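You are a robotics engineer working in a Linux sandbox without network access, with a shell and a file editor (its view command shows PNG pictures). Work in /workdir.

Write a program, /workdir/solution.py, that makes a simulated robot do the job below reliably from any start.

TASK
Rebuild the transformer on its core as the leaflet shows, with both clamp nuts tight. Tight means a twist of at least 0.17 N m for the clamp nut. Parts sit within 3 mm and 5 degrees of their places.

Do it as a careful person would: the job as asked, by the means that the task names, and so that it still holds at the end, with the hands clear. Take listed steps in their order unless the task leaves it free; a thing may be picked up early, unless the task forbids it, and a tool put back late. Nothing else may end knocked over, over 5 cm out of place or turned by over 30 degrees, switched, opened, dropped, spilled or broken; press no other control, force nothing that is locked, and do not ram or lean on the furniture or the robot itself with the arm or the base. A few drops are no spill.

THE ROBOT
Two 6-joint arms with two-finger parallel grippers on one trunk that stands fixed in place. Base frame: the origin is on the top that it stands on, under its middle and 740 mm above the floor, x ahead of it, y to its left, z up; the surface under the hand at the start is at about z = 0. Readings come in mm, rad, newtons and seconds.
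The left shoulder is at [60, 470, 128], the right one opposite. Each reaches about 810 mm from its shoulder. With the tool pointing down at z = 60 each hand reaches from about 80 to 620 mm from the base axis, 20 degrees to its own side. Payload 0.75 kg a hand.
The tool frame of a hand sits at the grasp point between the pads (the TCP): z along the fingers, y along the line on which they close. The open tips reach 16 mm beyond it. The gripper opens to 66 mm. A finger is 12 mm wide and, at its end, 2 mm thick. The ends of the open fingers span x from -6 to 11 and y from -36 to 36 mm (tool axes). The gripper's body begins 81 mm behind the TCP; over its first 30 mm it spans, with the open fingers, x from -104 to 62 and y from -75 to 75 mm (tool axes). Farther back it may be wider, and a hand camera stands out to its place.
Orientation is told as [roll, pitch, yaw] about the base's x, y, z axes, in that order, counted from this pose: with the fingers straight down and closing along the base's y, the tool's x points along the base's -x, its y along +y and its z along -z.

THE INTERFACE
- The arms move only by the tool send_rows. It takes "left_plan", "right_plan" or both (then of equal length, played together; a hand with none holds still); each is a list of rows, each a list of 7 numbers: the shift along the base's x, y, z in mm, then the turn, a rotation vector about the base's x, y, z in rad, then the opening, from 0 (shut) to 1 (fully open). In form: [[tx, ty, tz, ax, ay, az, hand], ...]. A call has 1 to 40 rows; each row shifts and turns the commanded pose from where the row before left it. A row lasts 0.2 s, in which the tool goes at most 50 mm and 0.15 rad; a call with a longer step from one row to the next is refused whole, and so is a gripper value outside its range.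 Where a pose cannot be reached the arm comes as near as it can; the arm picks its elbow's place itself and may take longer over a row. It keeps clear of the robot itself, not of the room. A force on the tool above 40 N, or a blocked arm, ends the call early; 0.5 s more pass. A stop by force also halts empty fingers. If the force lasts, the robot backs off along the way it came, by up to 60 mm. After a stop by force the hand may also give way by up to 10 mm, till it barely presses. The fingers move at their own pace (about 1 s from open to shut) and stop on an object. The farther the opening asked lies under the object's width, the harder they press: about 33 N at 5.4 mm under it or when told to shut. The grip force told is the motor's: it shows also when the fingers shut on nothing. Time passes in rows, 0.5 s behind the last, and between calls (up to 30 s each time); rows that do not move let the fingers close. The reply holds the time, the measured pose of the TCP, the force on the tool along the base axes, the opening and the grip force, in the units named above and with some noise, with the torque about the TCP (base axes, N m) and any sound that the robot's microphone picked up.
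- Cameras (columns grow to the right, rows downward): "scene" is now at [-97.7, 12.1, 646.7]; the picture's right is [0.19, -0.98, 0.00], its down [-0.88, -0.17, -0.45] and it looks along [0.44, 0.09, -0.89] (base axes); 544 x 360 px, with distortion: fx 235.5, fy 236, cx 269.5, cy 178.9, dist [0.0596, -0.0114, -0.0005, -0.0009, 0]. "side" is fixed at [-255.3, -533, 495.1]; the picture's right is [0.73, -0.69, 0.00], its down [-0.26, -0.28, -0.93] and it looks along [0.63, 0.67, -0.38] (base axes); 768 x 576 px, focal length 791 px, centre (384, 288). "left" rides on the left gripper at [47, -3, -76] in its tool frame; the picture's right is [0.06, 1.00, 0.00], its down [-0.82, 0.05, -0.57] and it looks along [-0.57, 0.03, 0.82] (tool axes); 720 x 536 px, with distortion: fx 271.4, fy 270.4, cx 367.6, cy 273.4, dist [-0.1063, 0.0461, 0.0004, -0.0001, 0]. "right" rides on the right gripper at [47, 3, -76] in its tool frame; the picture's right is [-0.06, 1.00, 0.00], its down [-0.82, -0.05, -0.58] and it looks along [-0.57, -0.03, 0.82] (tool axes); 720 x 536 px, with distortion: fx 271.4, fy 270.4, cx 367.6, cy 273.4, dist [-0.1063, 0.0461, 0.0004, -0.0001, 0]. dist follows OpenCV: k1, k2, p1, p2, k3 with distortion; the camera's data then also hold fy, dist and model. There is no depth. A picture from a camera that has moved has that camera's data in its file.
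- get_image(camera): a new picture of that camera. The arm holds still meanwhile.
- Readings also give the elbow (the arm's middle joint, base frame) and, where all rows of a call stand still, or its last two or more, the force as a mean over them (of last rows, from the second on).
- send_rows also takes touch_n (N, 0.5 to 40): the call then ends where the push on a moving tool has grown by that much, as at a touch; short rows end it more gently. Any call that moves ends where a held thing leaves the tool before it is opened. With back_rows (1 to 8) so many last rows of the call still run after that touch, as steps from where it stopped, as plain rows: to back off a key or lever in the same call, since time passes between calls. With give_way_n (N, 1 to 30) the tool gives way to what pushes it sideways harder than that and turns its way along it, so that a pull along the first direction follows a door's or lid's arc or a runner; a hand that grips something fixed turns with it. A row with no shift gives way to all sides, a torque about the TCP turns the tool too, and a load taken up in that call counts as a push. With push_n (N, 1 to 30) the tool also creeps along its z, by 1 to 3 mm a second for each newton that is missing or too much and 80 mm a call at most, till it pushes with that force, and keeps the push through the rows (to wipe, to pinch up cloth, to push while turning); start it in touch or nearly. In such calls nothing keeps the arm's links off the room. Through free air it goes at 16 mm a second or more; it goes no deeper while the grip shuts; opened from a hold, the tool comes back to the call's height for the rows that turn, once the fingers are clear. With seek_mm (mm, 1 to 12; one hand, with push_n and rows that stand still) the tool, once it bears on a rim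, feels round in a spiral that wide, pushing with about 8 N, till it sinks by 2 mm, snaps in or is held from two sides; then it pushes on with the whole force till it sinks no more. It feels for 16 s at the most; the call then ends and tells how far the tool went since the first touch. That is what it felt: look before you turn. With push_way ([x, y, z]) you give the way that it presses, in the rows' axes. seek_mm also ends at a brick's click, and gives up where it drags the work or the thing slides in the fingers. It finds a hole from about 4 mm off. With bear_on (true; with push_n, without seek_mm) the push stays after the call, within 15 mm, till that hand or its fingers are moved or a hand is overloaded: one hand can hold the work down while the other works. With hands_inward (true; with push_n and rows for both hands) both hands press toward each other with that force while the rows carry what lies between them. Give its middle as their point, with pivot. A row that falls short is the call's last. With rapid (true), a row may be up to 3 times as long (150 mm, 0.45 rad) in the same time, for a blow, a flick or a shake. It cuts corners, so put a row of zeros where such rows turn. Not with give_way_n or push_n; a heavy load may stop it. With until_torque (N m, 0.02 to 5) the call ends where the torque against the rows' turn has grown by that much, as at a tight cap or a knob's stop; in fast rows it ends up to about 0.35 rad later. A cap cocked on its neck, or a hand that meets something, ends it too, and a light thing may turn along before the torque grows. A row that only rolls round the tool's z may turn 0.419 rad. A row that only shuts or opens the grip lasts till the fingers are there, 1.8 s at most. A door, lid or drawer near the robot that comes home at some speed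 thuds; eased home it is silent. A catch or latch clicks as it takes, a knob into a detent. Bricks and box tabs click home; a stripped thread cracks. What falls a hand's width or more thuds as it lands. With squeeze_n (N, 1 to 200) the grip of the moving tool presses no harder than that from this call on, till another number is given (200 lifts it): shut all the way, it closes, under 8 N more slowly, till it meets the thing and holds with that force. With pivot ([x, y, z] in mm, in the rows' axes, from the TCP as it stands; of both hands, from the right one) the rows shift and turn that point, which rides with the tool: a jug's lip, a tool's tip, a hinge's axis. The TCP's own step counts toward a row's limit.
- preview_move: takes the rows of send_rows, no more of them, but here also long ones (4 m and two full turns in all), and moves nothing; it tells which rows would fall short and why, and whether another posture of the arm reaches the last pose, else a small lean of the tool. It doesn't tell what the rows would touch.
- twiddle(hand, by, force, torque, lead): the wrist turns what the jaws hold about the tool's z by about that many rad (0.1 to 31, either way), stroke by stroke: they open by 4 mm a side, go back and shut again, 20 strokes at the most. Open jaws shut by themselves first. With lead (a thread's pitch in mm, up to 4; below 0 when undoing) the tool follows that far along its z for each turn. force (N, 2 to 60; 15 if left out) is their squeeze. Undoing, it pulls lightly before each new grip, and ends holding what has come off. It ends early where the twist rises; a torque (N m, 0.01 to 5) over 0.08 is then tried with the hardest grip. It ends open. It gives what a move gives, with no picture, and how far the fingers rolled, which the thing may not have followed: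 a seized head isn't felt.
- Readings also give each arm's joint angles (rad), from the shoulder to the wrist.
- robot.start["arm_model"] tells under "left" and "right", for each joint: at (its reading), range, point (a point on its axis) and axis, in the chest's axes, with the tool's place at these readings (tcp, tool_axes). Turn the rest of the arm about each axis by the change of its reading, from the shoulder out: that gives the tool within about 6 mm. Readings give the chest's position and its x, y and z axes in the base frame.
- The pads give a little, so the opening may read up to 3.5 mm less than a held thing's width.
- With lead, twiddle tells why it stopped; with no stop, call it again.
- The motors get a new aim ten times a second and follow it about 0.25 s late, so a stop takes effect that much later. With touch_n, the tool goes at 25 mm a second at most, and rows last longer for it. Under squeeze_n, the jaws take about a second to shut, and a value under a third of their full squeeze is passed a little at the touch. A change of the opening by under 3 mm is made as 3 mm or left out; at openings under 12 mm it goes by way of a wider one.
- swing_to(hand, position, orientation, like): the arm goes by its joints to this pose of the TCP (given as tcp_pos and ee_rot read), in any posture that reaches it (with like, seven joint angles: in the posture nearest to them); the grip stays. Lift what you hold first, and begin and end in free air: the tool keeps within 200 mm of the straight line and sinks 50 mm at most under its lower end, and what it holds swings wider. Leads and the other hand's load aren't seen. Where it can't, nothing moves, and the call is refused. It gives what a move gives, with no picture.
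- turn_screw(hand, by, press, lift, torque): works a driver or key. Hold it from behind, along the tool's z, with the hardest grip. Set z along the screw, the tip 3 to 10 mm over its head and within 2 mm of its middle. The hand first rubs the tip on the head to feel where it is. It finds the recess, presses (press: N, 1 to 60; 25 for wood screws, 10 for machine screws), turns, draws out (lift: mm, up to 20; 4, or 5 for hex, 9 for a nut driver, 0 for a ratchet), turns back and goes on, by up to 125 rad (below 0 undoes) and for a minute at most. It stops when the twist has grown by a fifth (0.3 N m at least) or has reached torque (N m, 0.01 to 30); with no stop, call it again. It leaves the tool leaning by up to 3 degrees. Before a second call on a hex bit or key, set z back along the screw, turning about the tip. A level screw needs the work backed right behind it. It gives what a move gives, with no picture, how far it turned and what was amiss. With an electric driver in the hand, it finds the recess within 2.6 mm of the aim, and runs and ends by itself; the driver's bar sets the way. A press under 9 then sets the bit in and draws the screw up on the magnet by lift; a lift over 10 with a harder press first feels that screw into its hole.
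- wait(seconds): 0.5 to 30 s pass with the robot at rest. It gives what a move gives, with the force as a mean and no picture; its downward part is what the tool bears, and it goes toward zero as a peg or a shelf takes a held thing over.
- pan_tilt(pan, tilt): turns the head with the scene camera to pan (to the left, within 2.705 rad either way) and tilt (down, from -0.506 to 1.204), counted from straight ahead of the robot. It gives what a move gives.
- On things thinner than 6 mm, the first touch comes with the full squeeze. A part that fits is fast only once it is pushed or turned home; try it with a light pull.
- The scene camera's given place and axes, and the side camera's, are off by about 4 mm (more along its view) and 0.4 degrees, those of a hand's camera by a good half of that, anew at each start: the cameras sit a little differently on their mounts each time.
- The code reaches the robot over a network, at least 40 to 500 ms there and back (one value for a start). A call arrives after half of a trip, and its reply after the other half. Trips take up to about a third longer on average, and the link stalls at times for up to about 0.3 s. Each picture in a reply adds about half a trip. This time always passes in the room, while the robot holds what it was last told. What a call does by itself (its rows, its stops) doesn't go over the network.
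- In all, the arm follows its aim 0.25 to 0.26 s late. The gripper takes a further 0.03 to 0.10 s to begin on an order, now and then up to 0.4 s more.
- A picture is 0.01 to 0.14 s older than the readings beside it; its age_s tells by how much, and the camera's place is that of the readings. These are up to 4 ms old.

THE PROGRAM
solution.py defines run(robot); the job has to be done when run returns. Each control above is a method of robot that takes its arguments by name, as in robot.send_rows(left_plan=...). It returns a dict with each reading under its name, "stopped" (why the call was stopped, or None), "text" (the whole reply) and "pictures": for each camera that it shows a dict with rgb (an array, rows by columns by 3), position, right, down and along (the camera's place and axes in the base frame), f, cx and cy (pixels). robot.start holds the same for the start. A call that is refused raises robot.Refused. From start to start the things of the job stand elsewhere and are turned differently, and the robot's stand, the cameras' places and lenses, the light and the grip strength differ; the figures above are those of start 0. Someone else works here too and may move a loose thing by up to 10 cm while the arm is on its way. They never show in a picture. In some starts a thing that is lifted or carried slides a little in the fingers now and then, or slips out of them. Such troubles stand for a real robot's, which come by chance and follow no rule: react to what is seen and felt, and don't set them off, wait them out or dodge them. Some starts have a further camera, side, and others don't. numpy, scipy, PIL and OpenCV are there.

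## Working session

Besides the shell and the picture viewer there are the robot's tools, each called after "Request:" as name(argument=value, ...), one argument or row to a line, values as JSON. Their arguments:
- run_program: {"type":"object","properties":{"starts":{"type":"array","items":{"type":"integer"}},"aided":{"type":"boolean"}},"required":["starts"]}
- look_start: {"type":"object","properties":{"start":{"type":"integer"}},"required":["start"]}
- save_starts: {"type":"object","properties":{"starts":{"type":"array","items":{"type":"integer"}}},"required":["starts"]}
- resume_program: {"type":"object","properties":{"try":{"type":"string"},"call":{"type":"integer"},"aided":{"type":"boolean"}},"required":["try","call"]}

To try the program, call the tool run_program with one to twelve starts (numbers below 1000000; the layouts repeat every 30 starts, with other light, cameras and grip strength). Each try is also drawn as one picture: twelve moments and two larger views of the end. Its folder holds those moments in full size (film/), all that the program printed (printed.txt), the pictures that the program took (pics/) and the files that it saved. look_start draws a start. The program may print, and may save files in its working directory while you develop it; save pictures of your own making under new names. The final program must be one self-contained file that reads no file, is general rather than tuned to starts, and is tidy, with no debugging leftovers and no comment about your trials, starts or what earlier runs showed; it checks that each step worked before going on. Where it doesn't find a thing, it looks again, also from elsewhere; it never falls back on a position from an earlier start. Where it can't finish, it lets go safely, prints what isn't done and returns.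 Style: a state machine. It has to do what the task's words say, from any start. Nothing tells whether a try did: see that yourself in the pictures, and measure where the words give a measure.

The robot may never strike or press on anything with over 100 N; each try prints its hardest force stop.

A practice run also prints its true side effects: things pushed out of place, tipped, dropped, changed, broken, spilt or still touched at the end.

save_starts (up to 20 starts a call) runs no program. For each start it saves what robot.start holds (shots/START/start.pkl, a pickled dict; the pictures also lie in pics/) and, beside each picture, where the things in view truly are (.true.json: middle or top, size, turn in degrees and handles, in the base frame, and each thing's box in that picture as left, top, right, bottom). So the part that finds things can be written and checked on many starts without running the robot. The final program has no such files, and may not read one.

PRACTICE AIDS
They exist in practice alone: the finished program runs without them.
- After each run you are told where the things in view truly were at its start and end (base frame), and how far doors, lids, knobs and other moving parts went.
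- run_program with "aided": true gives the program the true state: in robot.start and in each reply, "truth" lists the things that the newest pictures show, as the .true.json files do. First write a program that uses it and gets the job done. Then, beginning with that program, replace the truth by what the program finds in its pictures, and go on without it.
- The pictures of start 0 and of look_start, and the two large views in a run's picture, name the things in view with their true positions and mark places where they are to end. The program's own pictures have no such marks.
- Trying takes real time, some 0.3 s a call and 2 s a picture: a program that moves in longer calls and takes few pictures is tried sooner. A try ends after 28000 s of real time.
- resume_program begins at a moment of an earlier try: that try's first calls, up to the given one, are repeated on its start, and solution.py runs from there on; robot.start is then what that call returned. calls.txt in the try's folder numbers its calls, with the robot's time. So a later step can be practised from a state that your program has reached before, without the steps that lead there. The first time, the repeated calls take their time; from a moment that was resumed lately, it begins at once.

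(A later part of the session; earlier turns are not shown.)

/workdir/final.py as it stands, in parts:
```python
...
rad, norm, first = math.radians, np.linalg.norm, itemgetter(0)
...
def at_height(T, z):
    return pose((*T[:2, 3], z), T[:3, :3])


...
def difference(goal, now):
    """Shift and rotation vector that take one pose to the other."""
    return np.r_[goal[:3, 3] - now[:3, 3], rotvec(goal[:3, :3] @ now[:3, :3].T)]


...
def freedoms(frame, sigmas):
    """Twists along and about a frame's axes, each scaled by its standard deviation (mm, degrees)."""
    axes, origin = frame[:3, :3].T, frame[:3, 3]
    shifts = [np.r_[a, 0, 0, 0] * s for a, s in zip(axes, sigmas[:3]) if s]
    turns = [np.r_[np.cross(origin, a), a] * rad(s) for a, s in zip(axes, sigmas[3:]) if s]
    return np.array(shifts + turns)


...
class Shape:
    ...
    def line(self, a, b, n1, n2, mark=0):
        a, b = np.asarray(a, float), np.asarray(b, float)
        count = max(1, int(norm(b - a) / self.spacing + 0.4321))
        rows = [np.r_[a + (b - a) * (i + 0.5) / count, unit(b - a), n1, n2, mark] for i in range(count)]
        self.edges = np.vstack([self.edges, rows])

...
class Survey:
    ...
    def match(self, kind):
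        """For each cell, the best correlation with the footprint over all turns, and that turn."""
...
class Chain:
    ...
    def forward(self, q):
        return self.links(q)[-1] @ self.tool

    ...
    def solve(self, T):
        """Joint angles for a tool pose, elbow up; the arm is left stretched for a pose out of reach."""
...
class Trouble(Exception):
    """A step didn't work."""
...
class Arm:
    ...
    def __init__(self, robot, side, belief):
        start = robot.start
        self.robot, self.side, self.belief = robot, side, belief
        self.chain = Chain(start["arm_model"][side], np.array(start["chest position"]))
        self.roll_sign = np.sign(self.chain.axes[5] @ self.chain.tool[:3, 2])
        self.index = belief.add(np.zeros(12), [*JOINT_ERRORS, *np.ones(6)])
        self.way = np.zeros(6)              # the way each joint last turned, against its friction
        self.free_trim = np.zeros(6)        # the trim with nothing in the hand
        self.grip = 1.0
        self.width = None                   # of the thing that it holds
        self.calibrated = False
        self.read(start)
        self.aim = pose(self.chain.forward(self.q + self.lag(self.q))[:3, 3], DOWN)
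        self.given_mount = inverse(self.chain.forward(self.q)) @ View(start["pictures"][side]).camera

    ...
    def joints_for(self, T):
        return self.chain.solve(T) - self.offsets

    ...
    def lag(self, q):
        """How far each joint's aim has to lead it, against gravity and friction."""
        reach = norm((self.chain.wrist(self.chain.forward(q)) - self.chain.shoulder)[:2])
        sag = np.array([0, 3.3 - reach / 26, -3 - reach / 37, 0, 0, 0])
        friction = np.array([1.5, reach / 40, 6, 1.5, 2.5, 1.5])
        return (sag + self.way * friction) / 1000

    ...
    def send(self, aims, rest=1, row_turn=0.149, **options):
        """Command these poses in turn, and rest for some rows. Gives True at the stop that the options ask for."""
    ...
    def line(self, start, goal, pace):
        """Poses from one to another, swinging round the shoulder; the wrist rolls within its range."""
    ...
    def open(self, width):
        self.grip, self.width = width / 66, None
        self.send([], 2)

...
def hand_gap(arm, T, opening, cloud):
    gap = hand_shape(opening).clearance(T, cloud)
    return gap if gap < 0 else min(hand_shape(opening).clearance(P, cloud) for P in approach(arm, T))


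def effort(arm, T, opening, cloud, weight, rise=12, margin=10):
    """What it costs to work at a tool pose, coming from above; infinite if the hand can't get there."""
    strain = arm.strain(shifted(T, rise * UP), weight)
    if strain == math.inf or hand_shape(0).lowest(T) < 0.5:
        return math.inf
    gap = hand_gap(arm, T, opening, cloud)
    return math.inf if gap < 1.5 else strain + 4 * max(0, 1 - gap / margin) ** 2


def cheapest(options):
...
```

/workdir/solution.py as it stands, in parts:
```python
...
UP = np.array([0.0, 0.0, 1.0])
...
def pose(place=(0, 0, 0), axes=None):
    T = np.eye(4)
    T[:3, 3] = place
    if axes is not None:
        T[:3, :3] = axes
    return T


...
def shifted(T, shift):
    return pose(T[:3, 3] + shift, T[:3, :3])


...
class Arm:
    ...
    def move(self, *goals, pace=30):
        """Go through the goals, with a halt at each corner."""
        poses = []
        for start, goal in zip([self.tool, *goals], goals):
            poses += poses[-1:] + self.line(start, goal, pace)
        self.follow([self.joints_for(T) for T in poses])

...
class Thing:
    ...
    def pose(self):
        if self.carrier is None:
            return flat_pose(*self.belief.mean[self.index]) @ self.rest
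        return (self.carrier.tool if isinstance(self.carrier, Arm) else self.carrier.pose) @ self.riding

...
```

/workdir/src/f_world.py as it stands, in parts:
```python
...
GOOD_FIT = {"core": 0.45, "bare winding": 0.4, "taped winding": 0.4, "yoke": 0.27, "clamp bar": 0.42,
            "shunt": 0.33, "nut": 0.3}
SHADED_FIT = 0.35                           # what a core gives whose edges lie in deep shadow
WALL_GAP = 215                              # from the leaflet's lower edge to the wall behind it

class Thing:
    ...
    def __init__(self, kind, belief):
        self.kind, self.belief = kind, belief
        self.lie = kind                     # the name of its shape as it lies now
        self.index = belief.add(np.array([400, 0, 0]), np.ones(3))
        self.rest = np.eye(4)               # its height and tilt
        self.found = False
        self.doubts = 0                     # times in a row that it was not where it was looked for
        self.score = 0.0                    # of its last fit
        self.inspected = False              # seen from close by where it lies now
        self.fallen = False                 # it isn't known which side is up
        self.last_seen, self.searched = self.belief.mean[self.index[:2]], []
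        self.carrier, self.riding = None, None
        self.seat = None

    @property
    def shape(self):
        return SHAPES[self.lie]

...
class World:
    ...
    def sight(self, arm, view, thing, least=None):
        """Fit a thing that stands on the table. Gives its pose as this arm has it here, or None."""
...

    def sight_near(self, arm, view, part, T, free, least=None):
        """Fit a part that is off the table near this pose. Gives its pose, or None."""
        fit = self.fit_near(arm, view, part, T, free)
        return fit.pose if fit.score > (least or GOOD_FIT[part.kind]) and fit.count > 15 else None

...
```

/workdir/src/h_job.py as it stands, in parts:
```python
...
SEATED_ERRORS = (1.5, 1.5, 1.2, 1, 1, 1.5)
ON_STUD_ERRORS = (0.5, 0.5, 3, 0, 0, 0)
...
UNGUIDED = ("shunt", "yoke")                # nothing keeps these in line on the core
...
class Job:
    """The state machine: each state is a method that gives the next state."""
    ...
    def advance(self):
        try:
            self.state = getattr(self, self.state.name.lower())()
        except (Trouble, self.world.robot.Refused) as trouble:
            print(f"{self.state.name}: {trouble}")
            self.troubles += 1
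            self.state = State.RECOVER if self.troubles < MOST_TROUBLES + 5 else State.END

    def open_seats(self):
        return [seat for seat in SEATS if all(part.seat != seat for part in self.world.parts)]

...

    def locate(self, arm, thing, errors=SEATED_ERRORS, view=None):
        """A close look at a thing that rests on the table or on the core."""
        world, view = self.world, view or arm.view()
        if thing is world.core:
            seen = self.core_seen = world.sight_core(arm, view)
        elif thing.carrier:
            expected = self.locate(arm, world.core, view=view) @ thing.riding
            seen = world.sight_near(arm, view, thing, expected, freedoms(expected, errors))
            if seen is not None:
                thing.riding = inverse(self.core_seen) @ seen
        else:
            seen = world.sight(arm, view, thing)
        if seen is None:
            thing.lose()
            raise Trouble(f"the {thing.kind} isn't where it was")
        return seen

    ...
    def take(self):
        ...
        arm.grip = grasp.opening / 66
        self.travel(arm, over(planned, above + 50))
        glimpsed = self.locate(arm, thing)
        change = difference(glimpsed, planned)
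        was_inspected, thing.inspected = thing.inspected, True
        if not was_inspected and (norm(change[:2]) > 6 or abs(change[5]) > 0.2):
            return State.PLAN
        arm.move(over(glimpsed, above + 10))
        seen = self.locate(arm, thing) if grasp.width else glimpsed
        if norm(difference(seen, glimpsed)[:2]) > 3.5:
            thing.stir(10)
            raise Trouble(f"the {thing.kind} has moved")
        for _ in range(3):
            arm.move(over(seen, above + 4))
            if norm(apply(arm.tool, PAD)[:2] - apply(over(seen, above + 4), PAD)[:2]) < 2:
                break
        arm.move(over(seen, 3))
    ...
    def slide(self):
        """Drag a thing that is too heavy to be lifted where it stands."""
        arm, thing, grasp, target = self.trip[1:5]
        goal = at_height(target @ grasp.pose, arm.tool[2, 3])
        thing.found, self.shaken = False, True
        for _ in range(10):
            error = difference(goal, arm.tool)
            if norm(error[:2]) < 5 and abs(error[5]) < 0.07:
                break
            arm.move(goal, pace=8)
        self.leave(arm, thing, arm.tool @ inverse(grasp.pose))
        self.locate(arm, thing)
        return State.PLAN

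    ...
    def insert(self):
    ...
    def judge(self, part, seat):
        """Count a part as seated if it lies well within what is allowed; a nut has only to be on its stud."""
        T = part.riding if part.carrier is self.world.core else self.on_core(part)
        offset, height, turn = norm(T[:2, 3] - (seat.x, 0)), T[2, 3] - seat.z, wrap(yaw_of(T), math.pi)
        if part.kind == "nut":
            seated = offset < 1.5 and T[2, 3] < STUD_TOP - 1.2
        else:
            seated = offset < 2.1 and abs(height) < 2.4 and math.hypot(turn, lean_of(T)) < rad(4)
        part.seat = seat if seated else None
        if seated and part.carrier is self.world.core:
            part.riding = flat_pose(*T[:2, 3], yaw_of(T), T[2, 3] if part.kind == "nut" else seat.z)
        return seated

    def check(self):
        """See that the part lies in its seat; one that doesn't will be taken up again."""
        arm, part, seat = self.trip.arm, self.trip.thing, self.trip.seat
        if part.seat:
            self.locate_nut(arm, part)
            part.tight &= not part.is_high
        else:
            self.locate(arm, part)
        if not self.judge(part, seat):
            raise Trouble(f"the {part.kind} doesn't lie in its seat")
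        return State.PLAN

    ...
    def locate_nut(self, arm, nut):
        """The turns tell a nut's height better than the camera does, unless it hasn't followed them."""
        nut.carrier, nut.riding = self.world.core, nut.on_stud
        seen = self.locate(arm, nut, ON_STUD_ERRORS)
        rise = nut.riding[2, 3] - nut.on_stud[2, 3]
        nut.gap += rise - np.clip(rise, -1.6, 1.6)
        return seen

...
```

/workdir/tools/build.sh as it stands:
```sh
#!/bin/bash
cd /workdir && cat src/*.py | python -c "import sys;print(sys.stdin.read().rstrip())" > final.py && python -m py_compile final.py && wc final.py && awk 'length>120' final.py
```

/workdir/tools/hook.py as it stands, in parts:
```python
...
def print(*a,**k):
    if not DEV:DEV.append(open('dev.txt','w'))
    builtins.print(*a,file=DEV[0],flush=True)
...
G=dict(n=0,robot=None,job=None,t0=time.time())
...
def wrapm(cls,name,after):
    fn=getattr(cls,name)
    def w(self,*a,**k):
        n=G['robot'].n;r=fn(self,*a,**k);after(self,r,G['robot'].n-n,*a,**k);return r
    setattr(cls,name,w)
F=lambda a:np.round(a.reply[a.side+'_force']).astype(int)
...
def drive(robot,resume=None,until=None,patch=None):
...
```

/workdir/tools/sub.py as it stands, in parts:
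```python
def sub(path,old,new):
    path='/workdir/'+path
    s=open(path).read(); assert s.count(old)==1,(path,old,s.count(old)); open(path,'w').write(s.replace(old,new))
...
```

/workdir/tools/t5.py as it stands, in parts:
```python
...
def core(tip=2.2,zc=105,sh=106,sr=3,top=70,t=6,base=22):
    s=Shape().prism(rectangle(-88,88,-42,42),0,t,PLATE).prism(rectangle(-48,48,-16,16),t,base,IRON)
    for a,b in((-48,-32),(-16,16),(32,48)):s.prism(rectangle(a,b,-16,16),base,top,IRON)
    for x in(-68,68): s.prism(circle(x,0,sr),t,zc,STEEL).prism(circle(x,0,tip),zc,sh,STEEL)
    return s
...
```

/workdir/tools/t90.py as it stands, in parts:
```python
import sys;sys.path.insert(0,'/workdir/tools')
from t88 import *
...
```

View /workdir/view/y101.png

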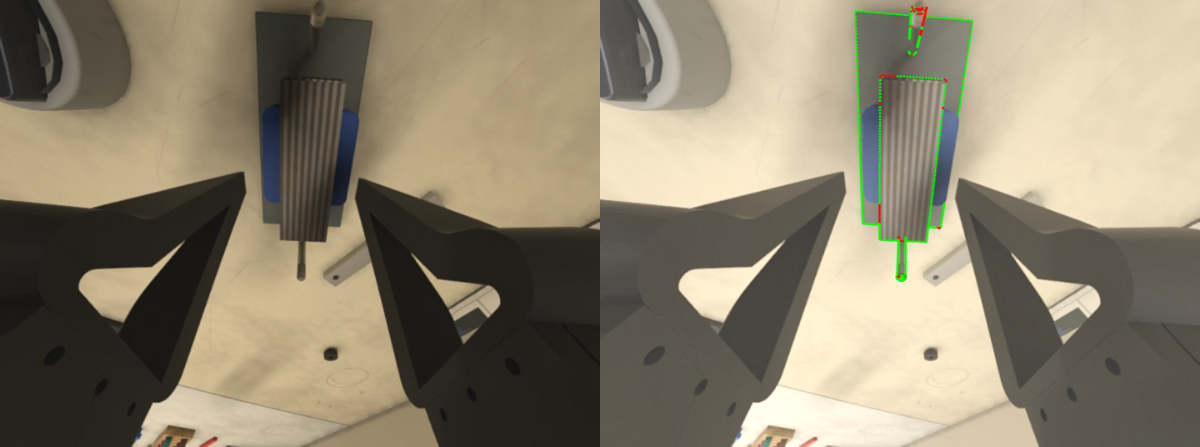

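```bash
cd /workdir && python - <<'EOF'
import glob,re,collections,numpy as np
S=collections.defaultdict(list)
for f in glob.glob('runs/0[34]*/dev.txt'):
    if int(f[5:8])<38:continue
    for l in open(f,errors='ignore'):
        m=re.match(r'\s+judge (shunt|yoke) True \[(.*)\]',l)
        if m:v=np.array(m[2].split(),float);S[m[1]].append(np.hypot(*v[:2]))
for k,v in S.items():print(k,len(v),'median %.1f'%np.median(v),'largest',np.sort(v)[-8:].round(1))
EOF
cat > /tmp/fix.py <<'EOF'
import sys; sys.path.insert(0,'/workdir/tools')
from sub import sub, cut
# a lenient confirming look
sub('src/h_job.py','''    def locate(self, arm, thing, errors=SEATED_ERRORS, view=None):
        """A close look at a thing that rests on the table or on the core."""
        world, view = self.world, view or arm.view()
''','''    def locate(self, arm, thing, errors=SEATED_ERRORS, view=None, again=False):
        """A close look at a thing on the table or the core. Less will do for a part that was just seen there."""
        world, view = self.world, view or arm.view()
        least = GOOD_FIT[thing.kind] * (SHADED_SHARE if again or thing.doubts > 2 else 1)
''')
sub('src/h_job.py','''freedoms(expected, errors))
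            if seen is not None:''','''freedoms(expected, errors), least)
            if seen is not None:''')
sub('src/h_job.py','''            seen = world.sight(arm, view, thing)
''','''            seen = world.sight(arm, view, thing, least)
''')
sub('src/h_job.py','''self.locate(arm, thing) if grasp.width else glimpsed''','''self.locate(arm, thing, again=True) if grasp.width else glimpsed''')
sub('src/h_job.py','''        seen = self.locate(arm, nut, ON_STUD_ERRORS)''','''        seen = self.locate(arm, nut, ON_STUD_ERRORS, again=True)''')
sub('src/f_world.py','''    def sight_near(self, arm, view, part, T, free, least=None):''','''    def sight_near(self, arm, view, part, T, free, least):''')
sub('src/f_world.py','''fit.score > (least or GOOD_FIT[part.kind]) and fit.count > 15''','''fit.score > least and fit.count > 15''')
sub('src/f_world.py','''SHADED_FIT = 0.35                           # what a core gives whose edges lie in deep shadow
''','''SHADED_FIT, SHADED_SHARE = 0.35, 0.6        # in deep shadow: the core's fit, and a part's share of a good one
''')
# another way after a setback
sub('src/e_arm.py','''        self.calibrated = False
''','''        self.calibrated = False
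        self.setbacks = []                  # the tool's poses at which a step has failed
''')
sub('src/g_plan.py','''    gap = hand_gap(arm, T, opening, cloud)
    return math.inf if gap < 1.5 else strain + 4 * max(0, 1 - gap / margin) ** 2
''','''    gap = hand_gap(arm, T, opening, cloud)
    setbacks = sum(norm(step[:2]) < 30 and norm(step[3:]) < 0.4 for step in (difference(T, P) for P in arm.setbacks))
    return math.inf if gap < 1.5 else strain + setbacks + 4 * max(0, 1 - gap / margin) ** 2
''')
sub('src/h_job.py','''            self.troubles += 1
''','''            self.troubles += 1
            if self.trip:
                self.trip.arm.setbacks.append(self.trip.arm.tool)
''')
sub('src/h_job.py','''            raise Trouble(f"the {part.kind} doesn't lie in its seat")
''','''            part.refits += 1
            raise Trouble(f"the {part.kind} doesn't lie in its seat")
        arm.setbacks.clear()
''')
sub('src/h_job.py','''            seated = offset < 2.1 and abs(height)''','''            limit = 1.6 if part.kind in UNGUIDED and part.refits < 2 else 2.1
            seated = offset < limit and abs(height)''')
sub('src/f_world.py','''        self.seat = None

    @property
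    def shape''','''        self.seat = None
        self.refits = 0

    @property
    def shape''')
EOF
python /tmp/fix.py && tools/build.sh && grep -n "sight_near" final.py
cat > tools/t91.py <<'EOF'
"""Drag experiment: the first slide in short calls, with the forces."""
import sys; sys.path.insert(0,'/workdir/tools')
from hook import *
import hook,builtins
def run(robot):
    job=drive(robot,until=lambda j:j.state.name=='SLIDE')
    arm,thing,grasp,target=job.trip[1:5];start=arm.tool;goal=at_height(target@grasp.pose,start[2,3])
    builtins.print('start',start[:3,3].round(),'goal',goal[:3,3].round(),'F',F(arm),'q',arm.q.round(2),'trim',(arm.trim*1000).round())
    path=arm.line(start,goal,8);trim=arm.trim
    for T in path[:14]:
        q=arm.joints_for(T);arm.way=np.where(abs(q-arm.q)>0.001,np.sign(q-arm.q),arm.way)
        try:arm.send([arm.chain.forward(q+arm.lag(q)+trim)],2)
        except Trouble as t:builtins.print(t);break
        builtins.print('err',(difference(T,arm.tool)*K).round(1),'F',F(arm),'lead',((arm.chain.solve(arm.aim)-arm.q)*1000).round().astype(int))
EOF
cp tools/t91.py solution.py
```

```text
shunt 112 median 0.8 largest [1.2 1.2 1.2 1.3 1.3 1.4 1.4 1.6]
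yoke 52 median 0.6 largest [1.  1.  1.1 1.1 1.4 1.5 1.5 1.7]
  2338  14457 117413 final.py
1386:    def sight_near(self, arm, view, part, T, free, least):
1991:            seen = world.sight_near(arm, view, thing, expected, freedoms(expected, errors), least)
```

Request:
run_program(
  starts=[126],
  aided=true,
)

```text
start 126: the program ran to its end; ended at 82 s after 42 calls; force stops 0; side effects: tf core is still touched; picture: runs/056_start126/film.png
truly, at the start (base frame, mm): transformer core middle [214.0, 305.0, 53.0], turned -61.0 degrees; bare winding middle [94.0, 158.0, 10.0], turned 177.0 degrees; taped winding middle [340.0, -61.0, 10.0], turned 146.0 degrees; iron yoke middle [222.0, -42.0, 8.0], turned 14.0 degrees; clamp bar middle [321.0, -232.0, 5.0], turned -31.0 degrees; small iron shunt middle [185.0, -247.0, 5.0], turned -179.0 degrees; small iron shunt middle [110.0, -26.0, 5.0], turned -118.0 degrees; clamp nut middle [71.0, -116.0, 7.0], turned 129.0 degrees; clamp nut middle [326.0, 99.0, 7.0], turned -65.0 degrees; leaflet middle [516.0, 81.0, 133.0], turned -90.0 degrees
truly, at the end (base frame, mm): transformer core middle [294.0, 258.0, 53.0], turned -76.0 degrees; bare winding middle [94.0, 158.0, 10.0], turned 177.0 degrees; taped winding middle [340.0, -61.0, 10.0], turned 146.0 degrees; iron yoke middle [222.0, -42.0, 8.0], turned 14.0 degrees; clamp bar middle [321.0, -232.0, 5.0], turned -31.0 degrees; small iron shunt middle [185.0, -247.0, 5.0], turned -179.0 degrees; small iron shunt middle [110.0, -26.0, 5.0], turned -118.0 degrees; clamp nut middle [71.0, -116.0, 7.0], turned 129.0 degrees; clamp nut middle [326.0, 99.0, 7.0], turned -65.0 degrees; leaflet middle [516.0, 81.0, 133.0], turned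 -90.0 degrees
c28 Not done: the bare winding isn't fitted; the shunt isn't fitted; the shunt isn't fitted; the taped winding isn't fitted; the yoke isn't fitted; the clamp bar isn't fitted; the nut isn't fitted; the nut isn't fitted
real 62 s
start [207. 308.  45.] goal [304. 243.  45.] F [ 1 -3  6] q [ 0.85 -0.23  2.48 -0.01  0.85 -0.24] trim [ 2. -1. -5. -6.  3. 14.]
err [ 5.5 -4.8  0.3 -1.  -1.1 -0.9] F [-18  15  12] lead [ -1   5 -28  -7 -24  -3]
err [ 9.  -6.6  1.9 -1.5 -1.6 -2.1] F [-20  16  14] lead [ -4   4 -35 -13 -29 -26]
err [ 7.3 -4.8  3.4 -1.3 -1.4 -2. ] F [-14  11   4] lead [ -4  -4 -33 -13 -17 -24]
err [ 6.4 -3.9  3.9 -0.8 -1.2 -1.6] F [-13  10   0] lead [ -2  -3 -36 -16  -6 -14]
err [ 5.6 -3.5  4.  -0.9 -0.9 -1.5] F [-10   8   0] lead [ -5  -5 -34  -9  -4 -19]
err [ 5.4 -3.3  3.9 -0.8 -1.1 -1.7] F [-12   9   1] lead [ -1  -6 -32 -15  -7 -14]
err [ 5.4 -3.2  3.9 -0.9 -0.9 -1.8] F [-13  10   0] lead [ -4  -5 -34 -10  -5 -22]
err [ 5.3 -3.5  4.  -0.8 -1.1 -1.7] F [-13   9   0] lead [  0  -6 -33 -14  -7 -14]
err [ 6.1 -3.7  4.2 -0.8 -1.  -2. ] F [-13  10   1] lead [ -3  -4 -37 -12  -5 -22]
err [ 6.1 -3.7  4.3 -0.8 -1.  -1.8] F [-14  10   1] lead [ -3  -4 -37 -11  -4 -21]
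err [ 6.6 -3.6  4.5 -0.9 -0.9 -2. ] F [-13  10   0] lead [ -5  -3 -39  -9  -3 -28]
err [ 6.7 -3.7  4.5 -1.1 -1.4 -1.7] F [-11   7  -2] lead [ -4  -8 -33 -12  -8 -18]
err [ 6.3 -3.3  4.4 -1.1 -1.3 -2. ] F [-12   9  -1] lead [ -4  -8 -33 -10 -13 -26]
err [ 5.1 -3.1  4.5 -1.  -1.1 -2. ] F [-13   9  -1] lead [ -3  -9 -32  -8 -10 -25]
```

```bash
cd /workdir && cp final.py solution.py
```

```text
(no output)
```

```bash
cd /workdir && cat > /tmp/fix.py <<'EOF'
import sys; sys.path.insert(0,'/workdir/tools')
from sub import sub, cut
sub('src/h_job.py','''        """Drag a thing that is too heavy to be lifted where it stands."""''','''        """Drag a thing that is too heavy to be lifted where it stands: slowly, and without bearing down on it."""''')
sub('src/h_job.py','''        thing.found, self.shaken = False, True
        for _ in range(10):''','''        thing.found, self.shaken = False, True
        arm.move(shifted(arm.tool, 3 * UP))
        for _ in range(10):''')
sub('src/h_job.py','''            arm.move(goal, pace=8)
        self.leave''','''            arm.move(goal, pace=3)
        self.leave''')
EOF
python /tmp/fix.py && tools/build.sh && cat > tools/t92.py <<'EOF'
"""Runs the job till the first two parts are seated, and prints the drag's moves."""
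import sys; sys.path.insert(0,'/workdir/tools')
from hook import *
import hook,builtins
def run(robot):
    wrapm(Arm,'move',lambda a,r,n,*g,**k:G['job'].state.name=='SLIDE' and builtins.print('err',(difference(g[-1],a.tool)*K).round().astype(int),'F',F(a),end='; '))
    Job.report=lambda j:None
    drive(robot,until=lambda j:len(j.open_seats())<=(5 if abs(j.world.leaflet.pose[0,3]-415)<15 else 7) and j.state.name=='PLAN')
EOF
cp tools/t92.py solution.py
```

```text
  2339  14468 117497 final.py
```

Request:
run_program(
  starts=[126,96,119,102],
  aided=true,
)

```text
start 126: the program ran to its end; ended at 280 s after 189 calls; force stops 0; side effects: none; picture: runs/057_start126/film.png
truly, at the start (base frame, mm): transformer core middle [214.0, 305.0, 53.0], turned -61.0 degrees; bare winding middle [94.0, 158.0, 10.0], turned 177.0 degrees; taped winding middle [340.0, -61.0, 10.0], turned 146.0 degrees; iron yoke middle [222.0, -42.0, 8.0], turned 14.0 degrees; clamp bar middle [321.0, -232.0, 5.0], turned -31.0 degrees; small iron shunt middle [185.0, -247.0, 5.0], turned -179.0 degrees; small iron shunt middle [110.0, -26.0, 5.0], turned -118.0 degrees; clamp nut middle [71.0, -116.0, 7.0], turned 129.0 degrees; clamp nut middle [326.0, 99.0, 7.0], turned -65.0 degrees; leaflet middle [516.0, 81.0, 133.0], turned -90.0 degrees
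truly, at the end (base frame, mm): transformer core middle [306.0, 250.0, 53.0], turned -79.0 degrees; bare winding middle [306.0, 250.0, 33.0], turned 101.0 degrees; taped winding middle [340.0, -61.0, 10.0], turned 146.0 degrees; iron yoke middle [222.0, -42.0, 8.0], turned 14.0 degrees; clamp bar middle [321.0, -232.0, 5.0], turned -31.0 degrees; small iron shunt middle [311.0, 226.0, 47.0], turned 101.0 degrees; small iron shunt middle [302.0, 273.0, 47.0], turned -79.0 degrees; clamp nut middle [71.0, -116.0, 7.0], turned 129.0 degrees; clamp nut middle [326.0, 99.0, 7.0], turned -65.0 degrees; leaflet middle [516.0, 81.0, 133.0], turned -90.0 degrees
err [ 1 -1  3 -1  0  0] F [ -1   0 -16]; err [ 6 -1  0  0 -1 -2] F [-13   9  -2]; err [ 1  0  0  0  0 -1] F [-13   8   0]; err [ 1 -2  3  0  0  0] F [ 0 -1 -5]; real 290 s

start 96: the program ran to its end; ended at 297 s after 188 calls; force stops 0; side effects: none; picture: runs/057_start96/film.png
truly, at the start (base frame, mm): transformer core middle [214.0, 305.0, 53.0], turned -61.0 degrees; bare winding middle [94.0, 158.0, 10.0], turned 177.0 degrees; taped winding middle [340.0, -61.0, 10.0], turned 146.0 degrees; iron yoke middle [222.0, -42.0, 8.0], turned 14.0 degrees; clamp bar middle [321.0, -232.0, 5.0], turned -31.0 degrees; small iron shunt middle [185.0, -247.0, 5.0], turned -179.0 degrees; small iron shunt middle [110.0, -26.0, 5.0], turned -118.0 degrees; clamp nut middle [71.0, -116.0, 7.0], turned 129.0 degrees; clamp nut middle [326.0, 99.0, 7.0], turned -65.0 degrees; leaflet middle [516.0, 81.0, 133.0], turned -90.0 degrees
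truly, at the end (base frame, mm): transformer core middle [314.0, 258.0, 53.0], turned -80.0 degrees; bare winding middle [313.0, 258.0, 33.0], turned 100.0 degrees; taped winding middle [340.0, -61.0, 10.0], turned 146.0 degrees; iron yoke middle [222.0, -42.0, 8.0], turned 14.0 degrees; clamp bar middle [321.0, -232.0, 5.0], turned -31.0 degrees; small iron shunt middle [318.0, 234.0, 47.0], turned 100.0 degrees; small iron shunt middle [311.0, 281.0, 47.0], turned -80.0 degrees; clamp nut middle [71.0, -116.0, 7.0], turned 129.0 degrees; clamp nut middle [326.0, 99.0, 7.0], turned -65.0 degrees; leaflet middle [516.0, 81.0, 133.0], turned -90.0 degrees
err [ 0 -1  2  0  0  0] F [  1  -2 -19]; err [ 8  0 -1  0 -1 -2] F [-13   8  -4]; err [ 2  2 -1  0  0  0] F [-16   8   7]; err [1 0 0 0 0 0] F [ 0 -1 -6]; real 305 s

start 119: the program ran to its end; ended at 146 s after 80 calls; force stops 0; side effects: none; picture: runs/057_start119/film.png
truly, at the start (base frame, mm): transformer core middle [413.0, 17.0, 53.0], turned -11.0 degrees; bare winding middle [284.0, 289.0, 10.0], turned -179.0 degrees; taped winding middle [454.0, -191.0, 10.0], turned -178.0 degrees; iron yoke middle [352.0, 169.0, 8.0], turned 85.0 degrees; clamp bar middle [454.0, 179.0, 5.0], turned -72.0 degrees; small iron shunt middle [196.0, 18.0, 5.0], turned 68.0 degrees; small iron shunt middle [277.0, -57.0, 5.0], turned 25.0 degrees; clamp nut middle [438.0, -115.0, 7.0], turned -77.0 degrees; clamp nut middle [322.0, -178.0, 7.0], turned -42.0 degrees; leaflet middle [671.0, 75.0, 133.0], turned -90.0 degrees
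truly, at the end (base frame, mm): transformer core middle [357.0, 56.0, 53.0], turned 12.0 degrees; bare winding middle [357.0, 56.0, 33.0], turned -168.0 degrees; taped winding middle [454.0, -191.0, 10.0], turned -178.0 degrees; iron yoke middle [352.0, 169.0, 8.0], turned 85.0 degrees; clamp bar middle [454.0, 179.0, 5.0], turned -72.0 degrees; small iron shunt middle [196.0, 18.0, 5.0], turned 68.0 degrees; small iron shunt middle [277.0, -57.0, 5.0], turned 25.0 degrees; clamp nut middle [438.0, -115.0, 7.0], turned -77.0 degrees; clamp nut middle [322.0, -178.0, 7.0], turned -42.0 degrees; leaflet middle [671.0, 75.0, 133.0], turned -90.0 degrees
err [0 0 3 0 0 0] F [ -5   7 -13]; err [-18  -4  -1   0   1   1] F [ 13 -13  -4]; err [-9 -8 -1  0  0 -1] F [ 15 -13  -4]; err [-9 -8 -1  0  0 -2] F [4 8 2]; err [-9 -8 -1  0  0 -1] F [ 0 14  0]; err [-9 -8 -1  0  0 -1] F [-2 16  6]; err [-9 -8 -1  0  0 -1] F [ 2 11 12]; err [-9 -8 -1  0  0 -1] F [ 1 10 14]; err [-9 -8 -1  0  0 -1] F [-5 19 14]; err [-9 -7  0  0  0 -1] F [-7 22 15]; err [-9 -5  1  0  0 -1] F [-8 22 10]; err [ 1 -1  2  0  0  0] F [ 0 -2 -5]; real 164 s

start 102: the program ran to its end; ended at 144 s after 83 calls; force stops 0; side effects: none; picture: runs/057_start102/film.png
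truly, at the start (base frame, mm): transformer core middle [417.0, 37.0, 53.0], turned -81.0 degrees; bare winding middle [275.0, 84.0, 10.0], turned 51.0 degrees; taped winding middle [433.0, -151.0, 10.0], turned 69.0 degrees; iron yoke middle [255.0, -22.0, 8.0], turned 28.0 degrees; clamp bar middle [427.0, 293.0, 5.0], turned -27.0 degrees; small iron shunt middle [468.0, -219.0, 5.0], turned 104.0 degrees; small iron shunt middle [316.0, -128.0, 5.0], turned 39.0 degrees; clamp nut middle [512.0, 131.0, 7.0], turned -25.0 degrees; clamp nut middle [533.0, -59.0, 7.0], turned 160.0 degrees; leaflet middle [670.0, 44.0, 133.0], turned -91.0 degrees
truly, at the end (base frame, mm): transformer core middle [379.0, 102.0, 53.0], turned -105.0 degrees; bare winding middle [380.0, 102.0, 33.0], turned 76.0 degrees; taped winding middle [433.0, -151.0, 10.0], turned 69.0 degrees; iron yoke middle [255.0, -22.0, 8.0], turned 28.0 degrees; clamp bar middle [427.0, 293.0, 5.0], turned -27.0 degrees; small iron shunt middle [468.0, -219.0, 5.0], turned 104.0 degrees; small iron shunt middle [316.0, -128.0, 5.0], turned 39.0 degrees; clamp nut middle [512.0, 131.0, 7.0], turned -25.0 degrees; clamp nut middle [533.0, -59.0, 7.0], turned 160.0 degrees; leaflet middle [670.0, 44.0, 133.0], turned -91.0 degrees
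err [ 0 -1  3  0  0  0] F [ -4   2 -12]; err [ 2 11  0  0 -1 -1] F [ 12 -16  -6]; err [ 4  5 -1  0  0  0] F [  9 -17  -6]; err [ 5  3 -1  0  0  1] F [  7 -14  -7]; err [ 5  3 -1  0  0  1] F [-6 -2  1]; err [ 5  3 -1  0  0  1] F [-9  2  1]; err [ 5  3 -1  0  0  1] F [-6  0  5]; err [ 5  3 -1  0  0  1] F [-12   5   5]; err [ 5  3 -1  0  0  1] F [-14   6   6]; err [ 5  3 -1  0  0  1] F [-15   8   8]; err [ 5  3 -1  0  0  1] F [-17  11  10]; err [ 0  1  6  0 -1  0] F [ 0  0 -4]; real 166 s
```

```bash
cd /workdir && cp final.py solution.py && grep -a "shunt s" runs/057_start126/dev.txt | head -8
```

```text
    v042 c75 shunt s0.51 n87 chi0 [ 0.2 -0.5 -0.1  0.  -0.  -0.1]
    v043 c77 shunt s0.28 n90 chi0 [ 0.4 -0.2 -0.   0.   0.  -0. ]
    v044 c83 shunt s0.77 n66 chi0 [ 0.4  0.  -0.2  0.1 -0.1 -0.1]
    v045 c83 shunt s0.77 n68 chi0 [ 0.7  0.2 -0.7  0.1 -0.6 -0.1]
    v046 c93 shunt s0.58 n88 chi0 [ 0.4  0.6  0.2 -0.  -0.   1.5]
    v047 c95 shunt s0.51 n91 chi1 [-0.3 -0.1  0.4 -0.   0.   0.1]
    v049 c101 shunt s0.84 n66 chi0 [ 0.2  0.1  1.  -0.6 -0.1  0. ]
    v050 c101 shunt s0.84 n68 chi0 [ 0.3  0.3  1.3 -0.7 -0.2  0. ]
```

```bash
cd /workdir && ls && ls src && cmp final.py solution.py && echo same && grep -n "def slide" -A 70 solution.py | head -150
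```

```text
__pycache__
final.py
final_v1.py
final_v2.py
final_v3.py
final_v4.py
pics
runs
shots
solution.py
solution.py.next
src
src_v1
src_v2
src_v3
src_v4
src_v5
src_v6
src_v7
src_v8
start0
tools
view
a_geometry.py
b_shapes.py
c_fit.py
c_zfind.py
c_zscan.py
d_chain.py
e_arm.py
f_world.py
g_plan.py
h_job.py
same
1674:    def slide_trip(self, thing, neighbour=None, room=None):
1675-        """Drag a heavy thing to where the arms can work on it, clear of the room that a neighbour needs.
1676-
1677-        If other parts lie in its way, the trip is for one of them.
1678-        """
1679-        world, start, riders = self.world, thing.pose, self.world.riders(thing)
1680-        shifts = np.arange(-160, 161, 8)
1681-        steps = np.stack(np.meshgrid(shifts, shifts, (0, 0.2, -0.2, 0.4, -0.4)), -1).reshape(-1, 3)
1682-        moved = lambda step: stepped(start, np.array([*step[:2], 0, 0, 0, step[2]]))
1683-        misfit = self.misfit(thing, [moved(step) for step in steps])
1684-        rank = (norm(steps[:, :2], axis=1) / 45) ** 2 + 2 * abs(steps[:, 2]) + (np.maximum(misfit, 0) / 8) ** 2
1685-        rank[(misfit > MOST_MISFIT / 2) | (norm(steps[:, :2], axis=1) < 10)] = math.inf
1686-        cloud, takes = world.obstacles([thing, *riders]), self.takes(thing, lifting=False)
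1687-        movable = [part for part in world.lying() if part not in (thing, neighbour)]
1688-        fixed = cKDTree(world.obstacles([thing, *movable, *riders]))
1689-        gap = lambda points: fixed.query(points, distance_upper_bound=10)[0].min()
1690-        least = min(10, gap(thing.cloud))
1691-        best = None
1692-        for k in np.argsort(rank)[:600 if takes else 0]:
1693-            if rank[k] >= (best[0] if best else math.inf):
1694-                break
1695-            if neighbour and thing.shape.clearance(moved(steps[k]), room) < 10:
1696-                continue
1697-            swept = np.vstack([apply(moved(steps[k] * share), thing.shape.cloud)
1698-                               for share in np.linspace(0, 1.15, 7)[1:]])
1699-            if gap(swept) < least:
1700-                continue
1701-            blocking = [part for part in movable if part.shape.clearance(part.pose, swept) < 8]
1702-            for cost, arm, grasp in takes[:4]:
1703-                cost += rank[k] + 4 * len(blocking) + max(
1704-                    effort(arm, moved(steps[k] * share) @ grasp.pose, grasp.opening, cloud, 0) for share in (0.5, 1))
1705-                trip = Trip(cost, arm, thing, grasp, moved(steps[k]), sliding=True)
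1706-                best = cheapest([(cost, trip, blocking, swept), best])
1707-        if best is None:
1708-            return None
1709-        _, trip, blocking, swept = best
1710-        return self.relay(blocking[0], trip.arm, [swept]) if blocking else trip
1711-
1712-
1713-# ---------------------------------------------------------------- the job
1714-
1715-class State(Enum):
1716-    SURVEY = auto()
1717-    SEARCH = auto()
1718-    PLAN = auto()
1719-    CALIBRATE = auto()
1720-    IDENTIFY = auto()
1721-    VERIFY = auto()
1722-    REVIEW = auto()
1723-    TAKE = auto()
1724-    SLIDE = auto()
1725-    PUSH = auto()
1726-    SET_DOWN = auto()
1727-    CARRY = auto()
1728-    ALIGN = auto()
1729-    INSERT = auto()
1730-    RUN_NUT = auto()
1731-    TIGHTEN = auto()
1732-    CHECK = auto()
1733-    RECOVER = auto()
1734-    FINISH = auto()
1735-    END = auto()
1736-
1737-
1738-TAKEN_ERRORS = (1.5, 0.8, 2, 1, 2.5, 1)     # of a part's place in the fingers: before it has been seen there,
1739-KEPT_ERRORS = (0.4, 0.4, 2, 0.5, 1.5, 0.5)  # since then,
1740-SLID_ERRORS = (4, 0.8, 5, 1, 7, 1)          # and if it has slid
1741-SEATED_ERRORS = (1.5, 1.5, 1.2, 1, 1, 1.5)
1742-ON_STUD_ERRORS = (0.5, 0.5, 3, 0, 0, 0)
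1743-SEARCH_PLACES = [(420, 100), (420, -100), (450, 280), (450, -280), (200, 130), (200, -130), (600, 100), (600, -100),
1744-                 (280, 400), (280, -400)]
--
2058:    def slide(self):
2059-        """Drag a thing that is too heavy to be lifted where it stands: slowly, and without bearing down on it."""
2060-        arm, thing, grasp, target = self.trip[1:5]
2061-        goal = at_height(target @ grasp.pose, arm.tool[2, 3])
2062-        thing.found, self.shaken = False, True
2063-        arm.move(shifted(arm.tool, 3 * UP))
2064-        for _ in range(10):
2065-            error = difference(goal, arm.tool)
2066-            if norm(error[:2]) < 5 and abs(error[5]) < 0.07:
2067-                break
2068-            arm.move(goal, pace=3)
2069-        self.leave(arm, thing, arm.tool @ inverse(grasp.pose))
2070-        self.locate(arm, thing)
2071-        return State.PLAN
2072-
2073-    def push(self):
2074-        """Push a part to where the fingers can get round it."""
2075-        arm, part, _, target = self.trip[1:5]
2076-        goal = shifted(arm.tool, (target - part.pose)[:3, 3] * (1, 1, 0))
2077-        part.lose(fallen=True)
2078-        arm.move(goal, pace=5)
2079-        arm.relax()
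2080-        arm.move(shifted(arm.tool, 60 * UP))
2081-        return State.SURVEY
2082-
2083-    def set_down(self):
2084-        arm, part, target = self.trip.arm, self.trip.thing, self.trip.target
2085-        over = lambda z: shifted(target, z * UP) @ inverse(part.riding)
2086-        height = lambda: part.shape.lowest(part.pose)
2087-        self.travel(arm, over(30))
2088-        self.look_in_hand(arm, arm.view())
2089-        arm.move(over(12))
2090-        arm.move(over(2))
2091-        arm.sink(lambda: height() + 1.5)
2092-        if height() > 6:
2093-            self.look_in_hand(arm, arm.view())
2094-        if height() > 6:
2095-            raise Trouble(f"the {part.kind} doesn't get down to the table")
2096-        self.leave(arm, part, part.pose)
2097-        return State.PLAN if part.found else State.SURVEY
2098-
2099-    # ------------------------------------------------------------ fitting
2100-
2101-    def look_in_hand(self, arm, view):
2102-        """See how the part sits in the fingers. It has slid only if that fits clearly better, and never upward."""
2103-        part = self.world.load(arm)
2104-        fit, slid = (self.world.fit_near(arm, view, part, part.pose, freedoms(arm.tool @ pose(PAD), errors))
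2105-                     for errors in (KEPT_ERRORS if part.inspected else TAKEN_ERRORS, SLID_ERRORS))
2106-        if slid.score > max(fit.score + 0.1, 0.55) and slid.pose[2, 3] < part.pose[2, 3] + 1:
2107-            fit = slid
2108-        if fit.score > 0.45:
2109-            part.riding, part.inspected = inverse(arm.tool) @ fit.pose, True
2110-
2111-    def look_at_work(self, arm):
2112-        """The core and the part in the hand, from one picture."""
2113-        view = arm.view()
2114-        self.locate(arm, self.world.core, view=view)
2115-        self.look_in_hand(arm, view)
2116-
2117-    def on_core(self, part):
2118-        return inverse(self.core_seen) @ part.pose
2119-
2120-    def over_seat(self, z):
2121-        """The tool's pose that holds the part in line with its seat, with its underside at this height."""
2122-        return self.core_seen @ at_height(self.trip.target, z) @ inverse(self.trip.thing.riding)
2123-
2124-    def carry(self):
2125-        _, arm, part, grasp, _, seat, _ = self.trip
2126-        fitting = self.planner.fitting(arm, inverse(part.riding), grasp.opening, seat, self.world.obstacles([part]))
2127-        if not fitting:
2128-            raise Trouble(f"the {part.kind} can't be brought over its seat")
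```

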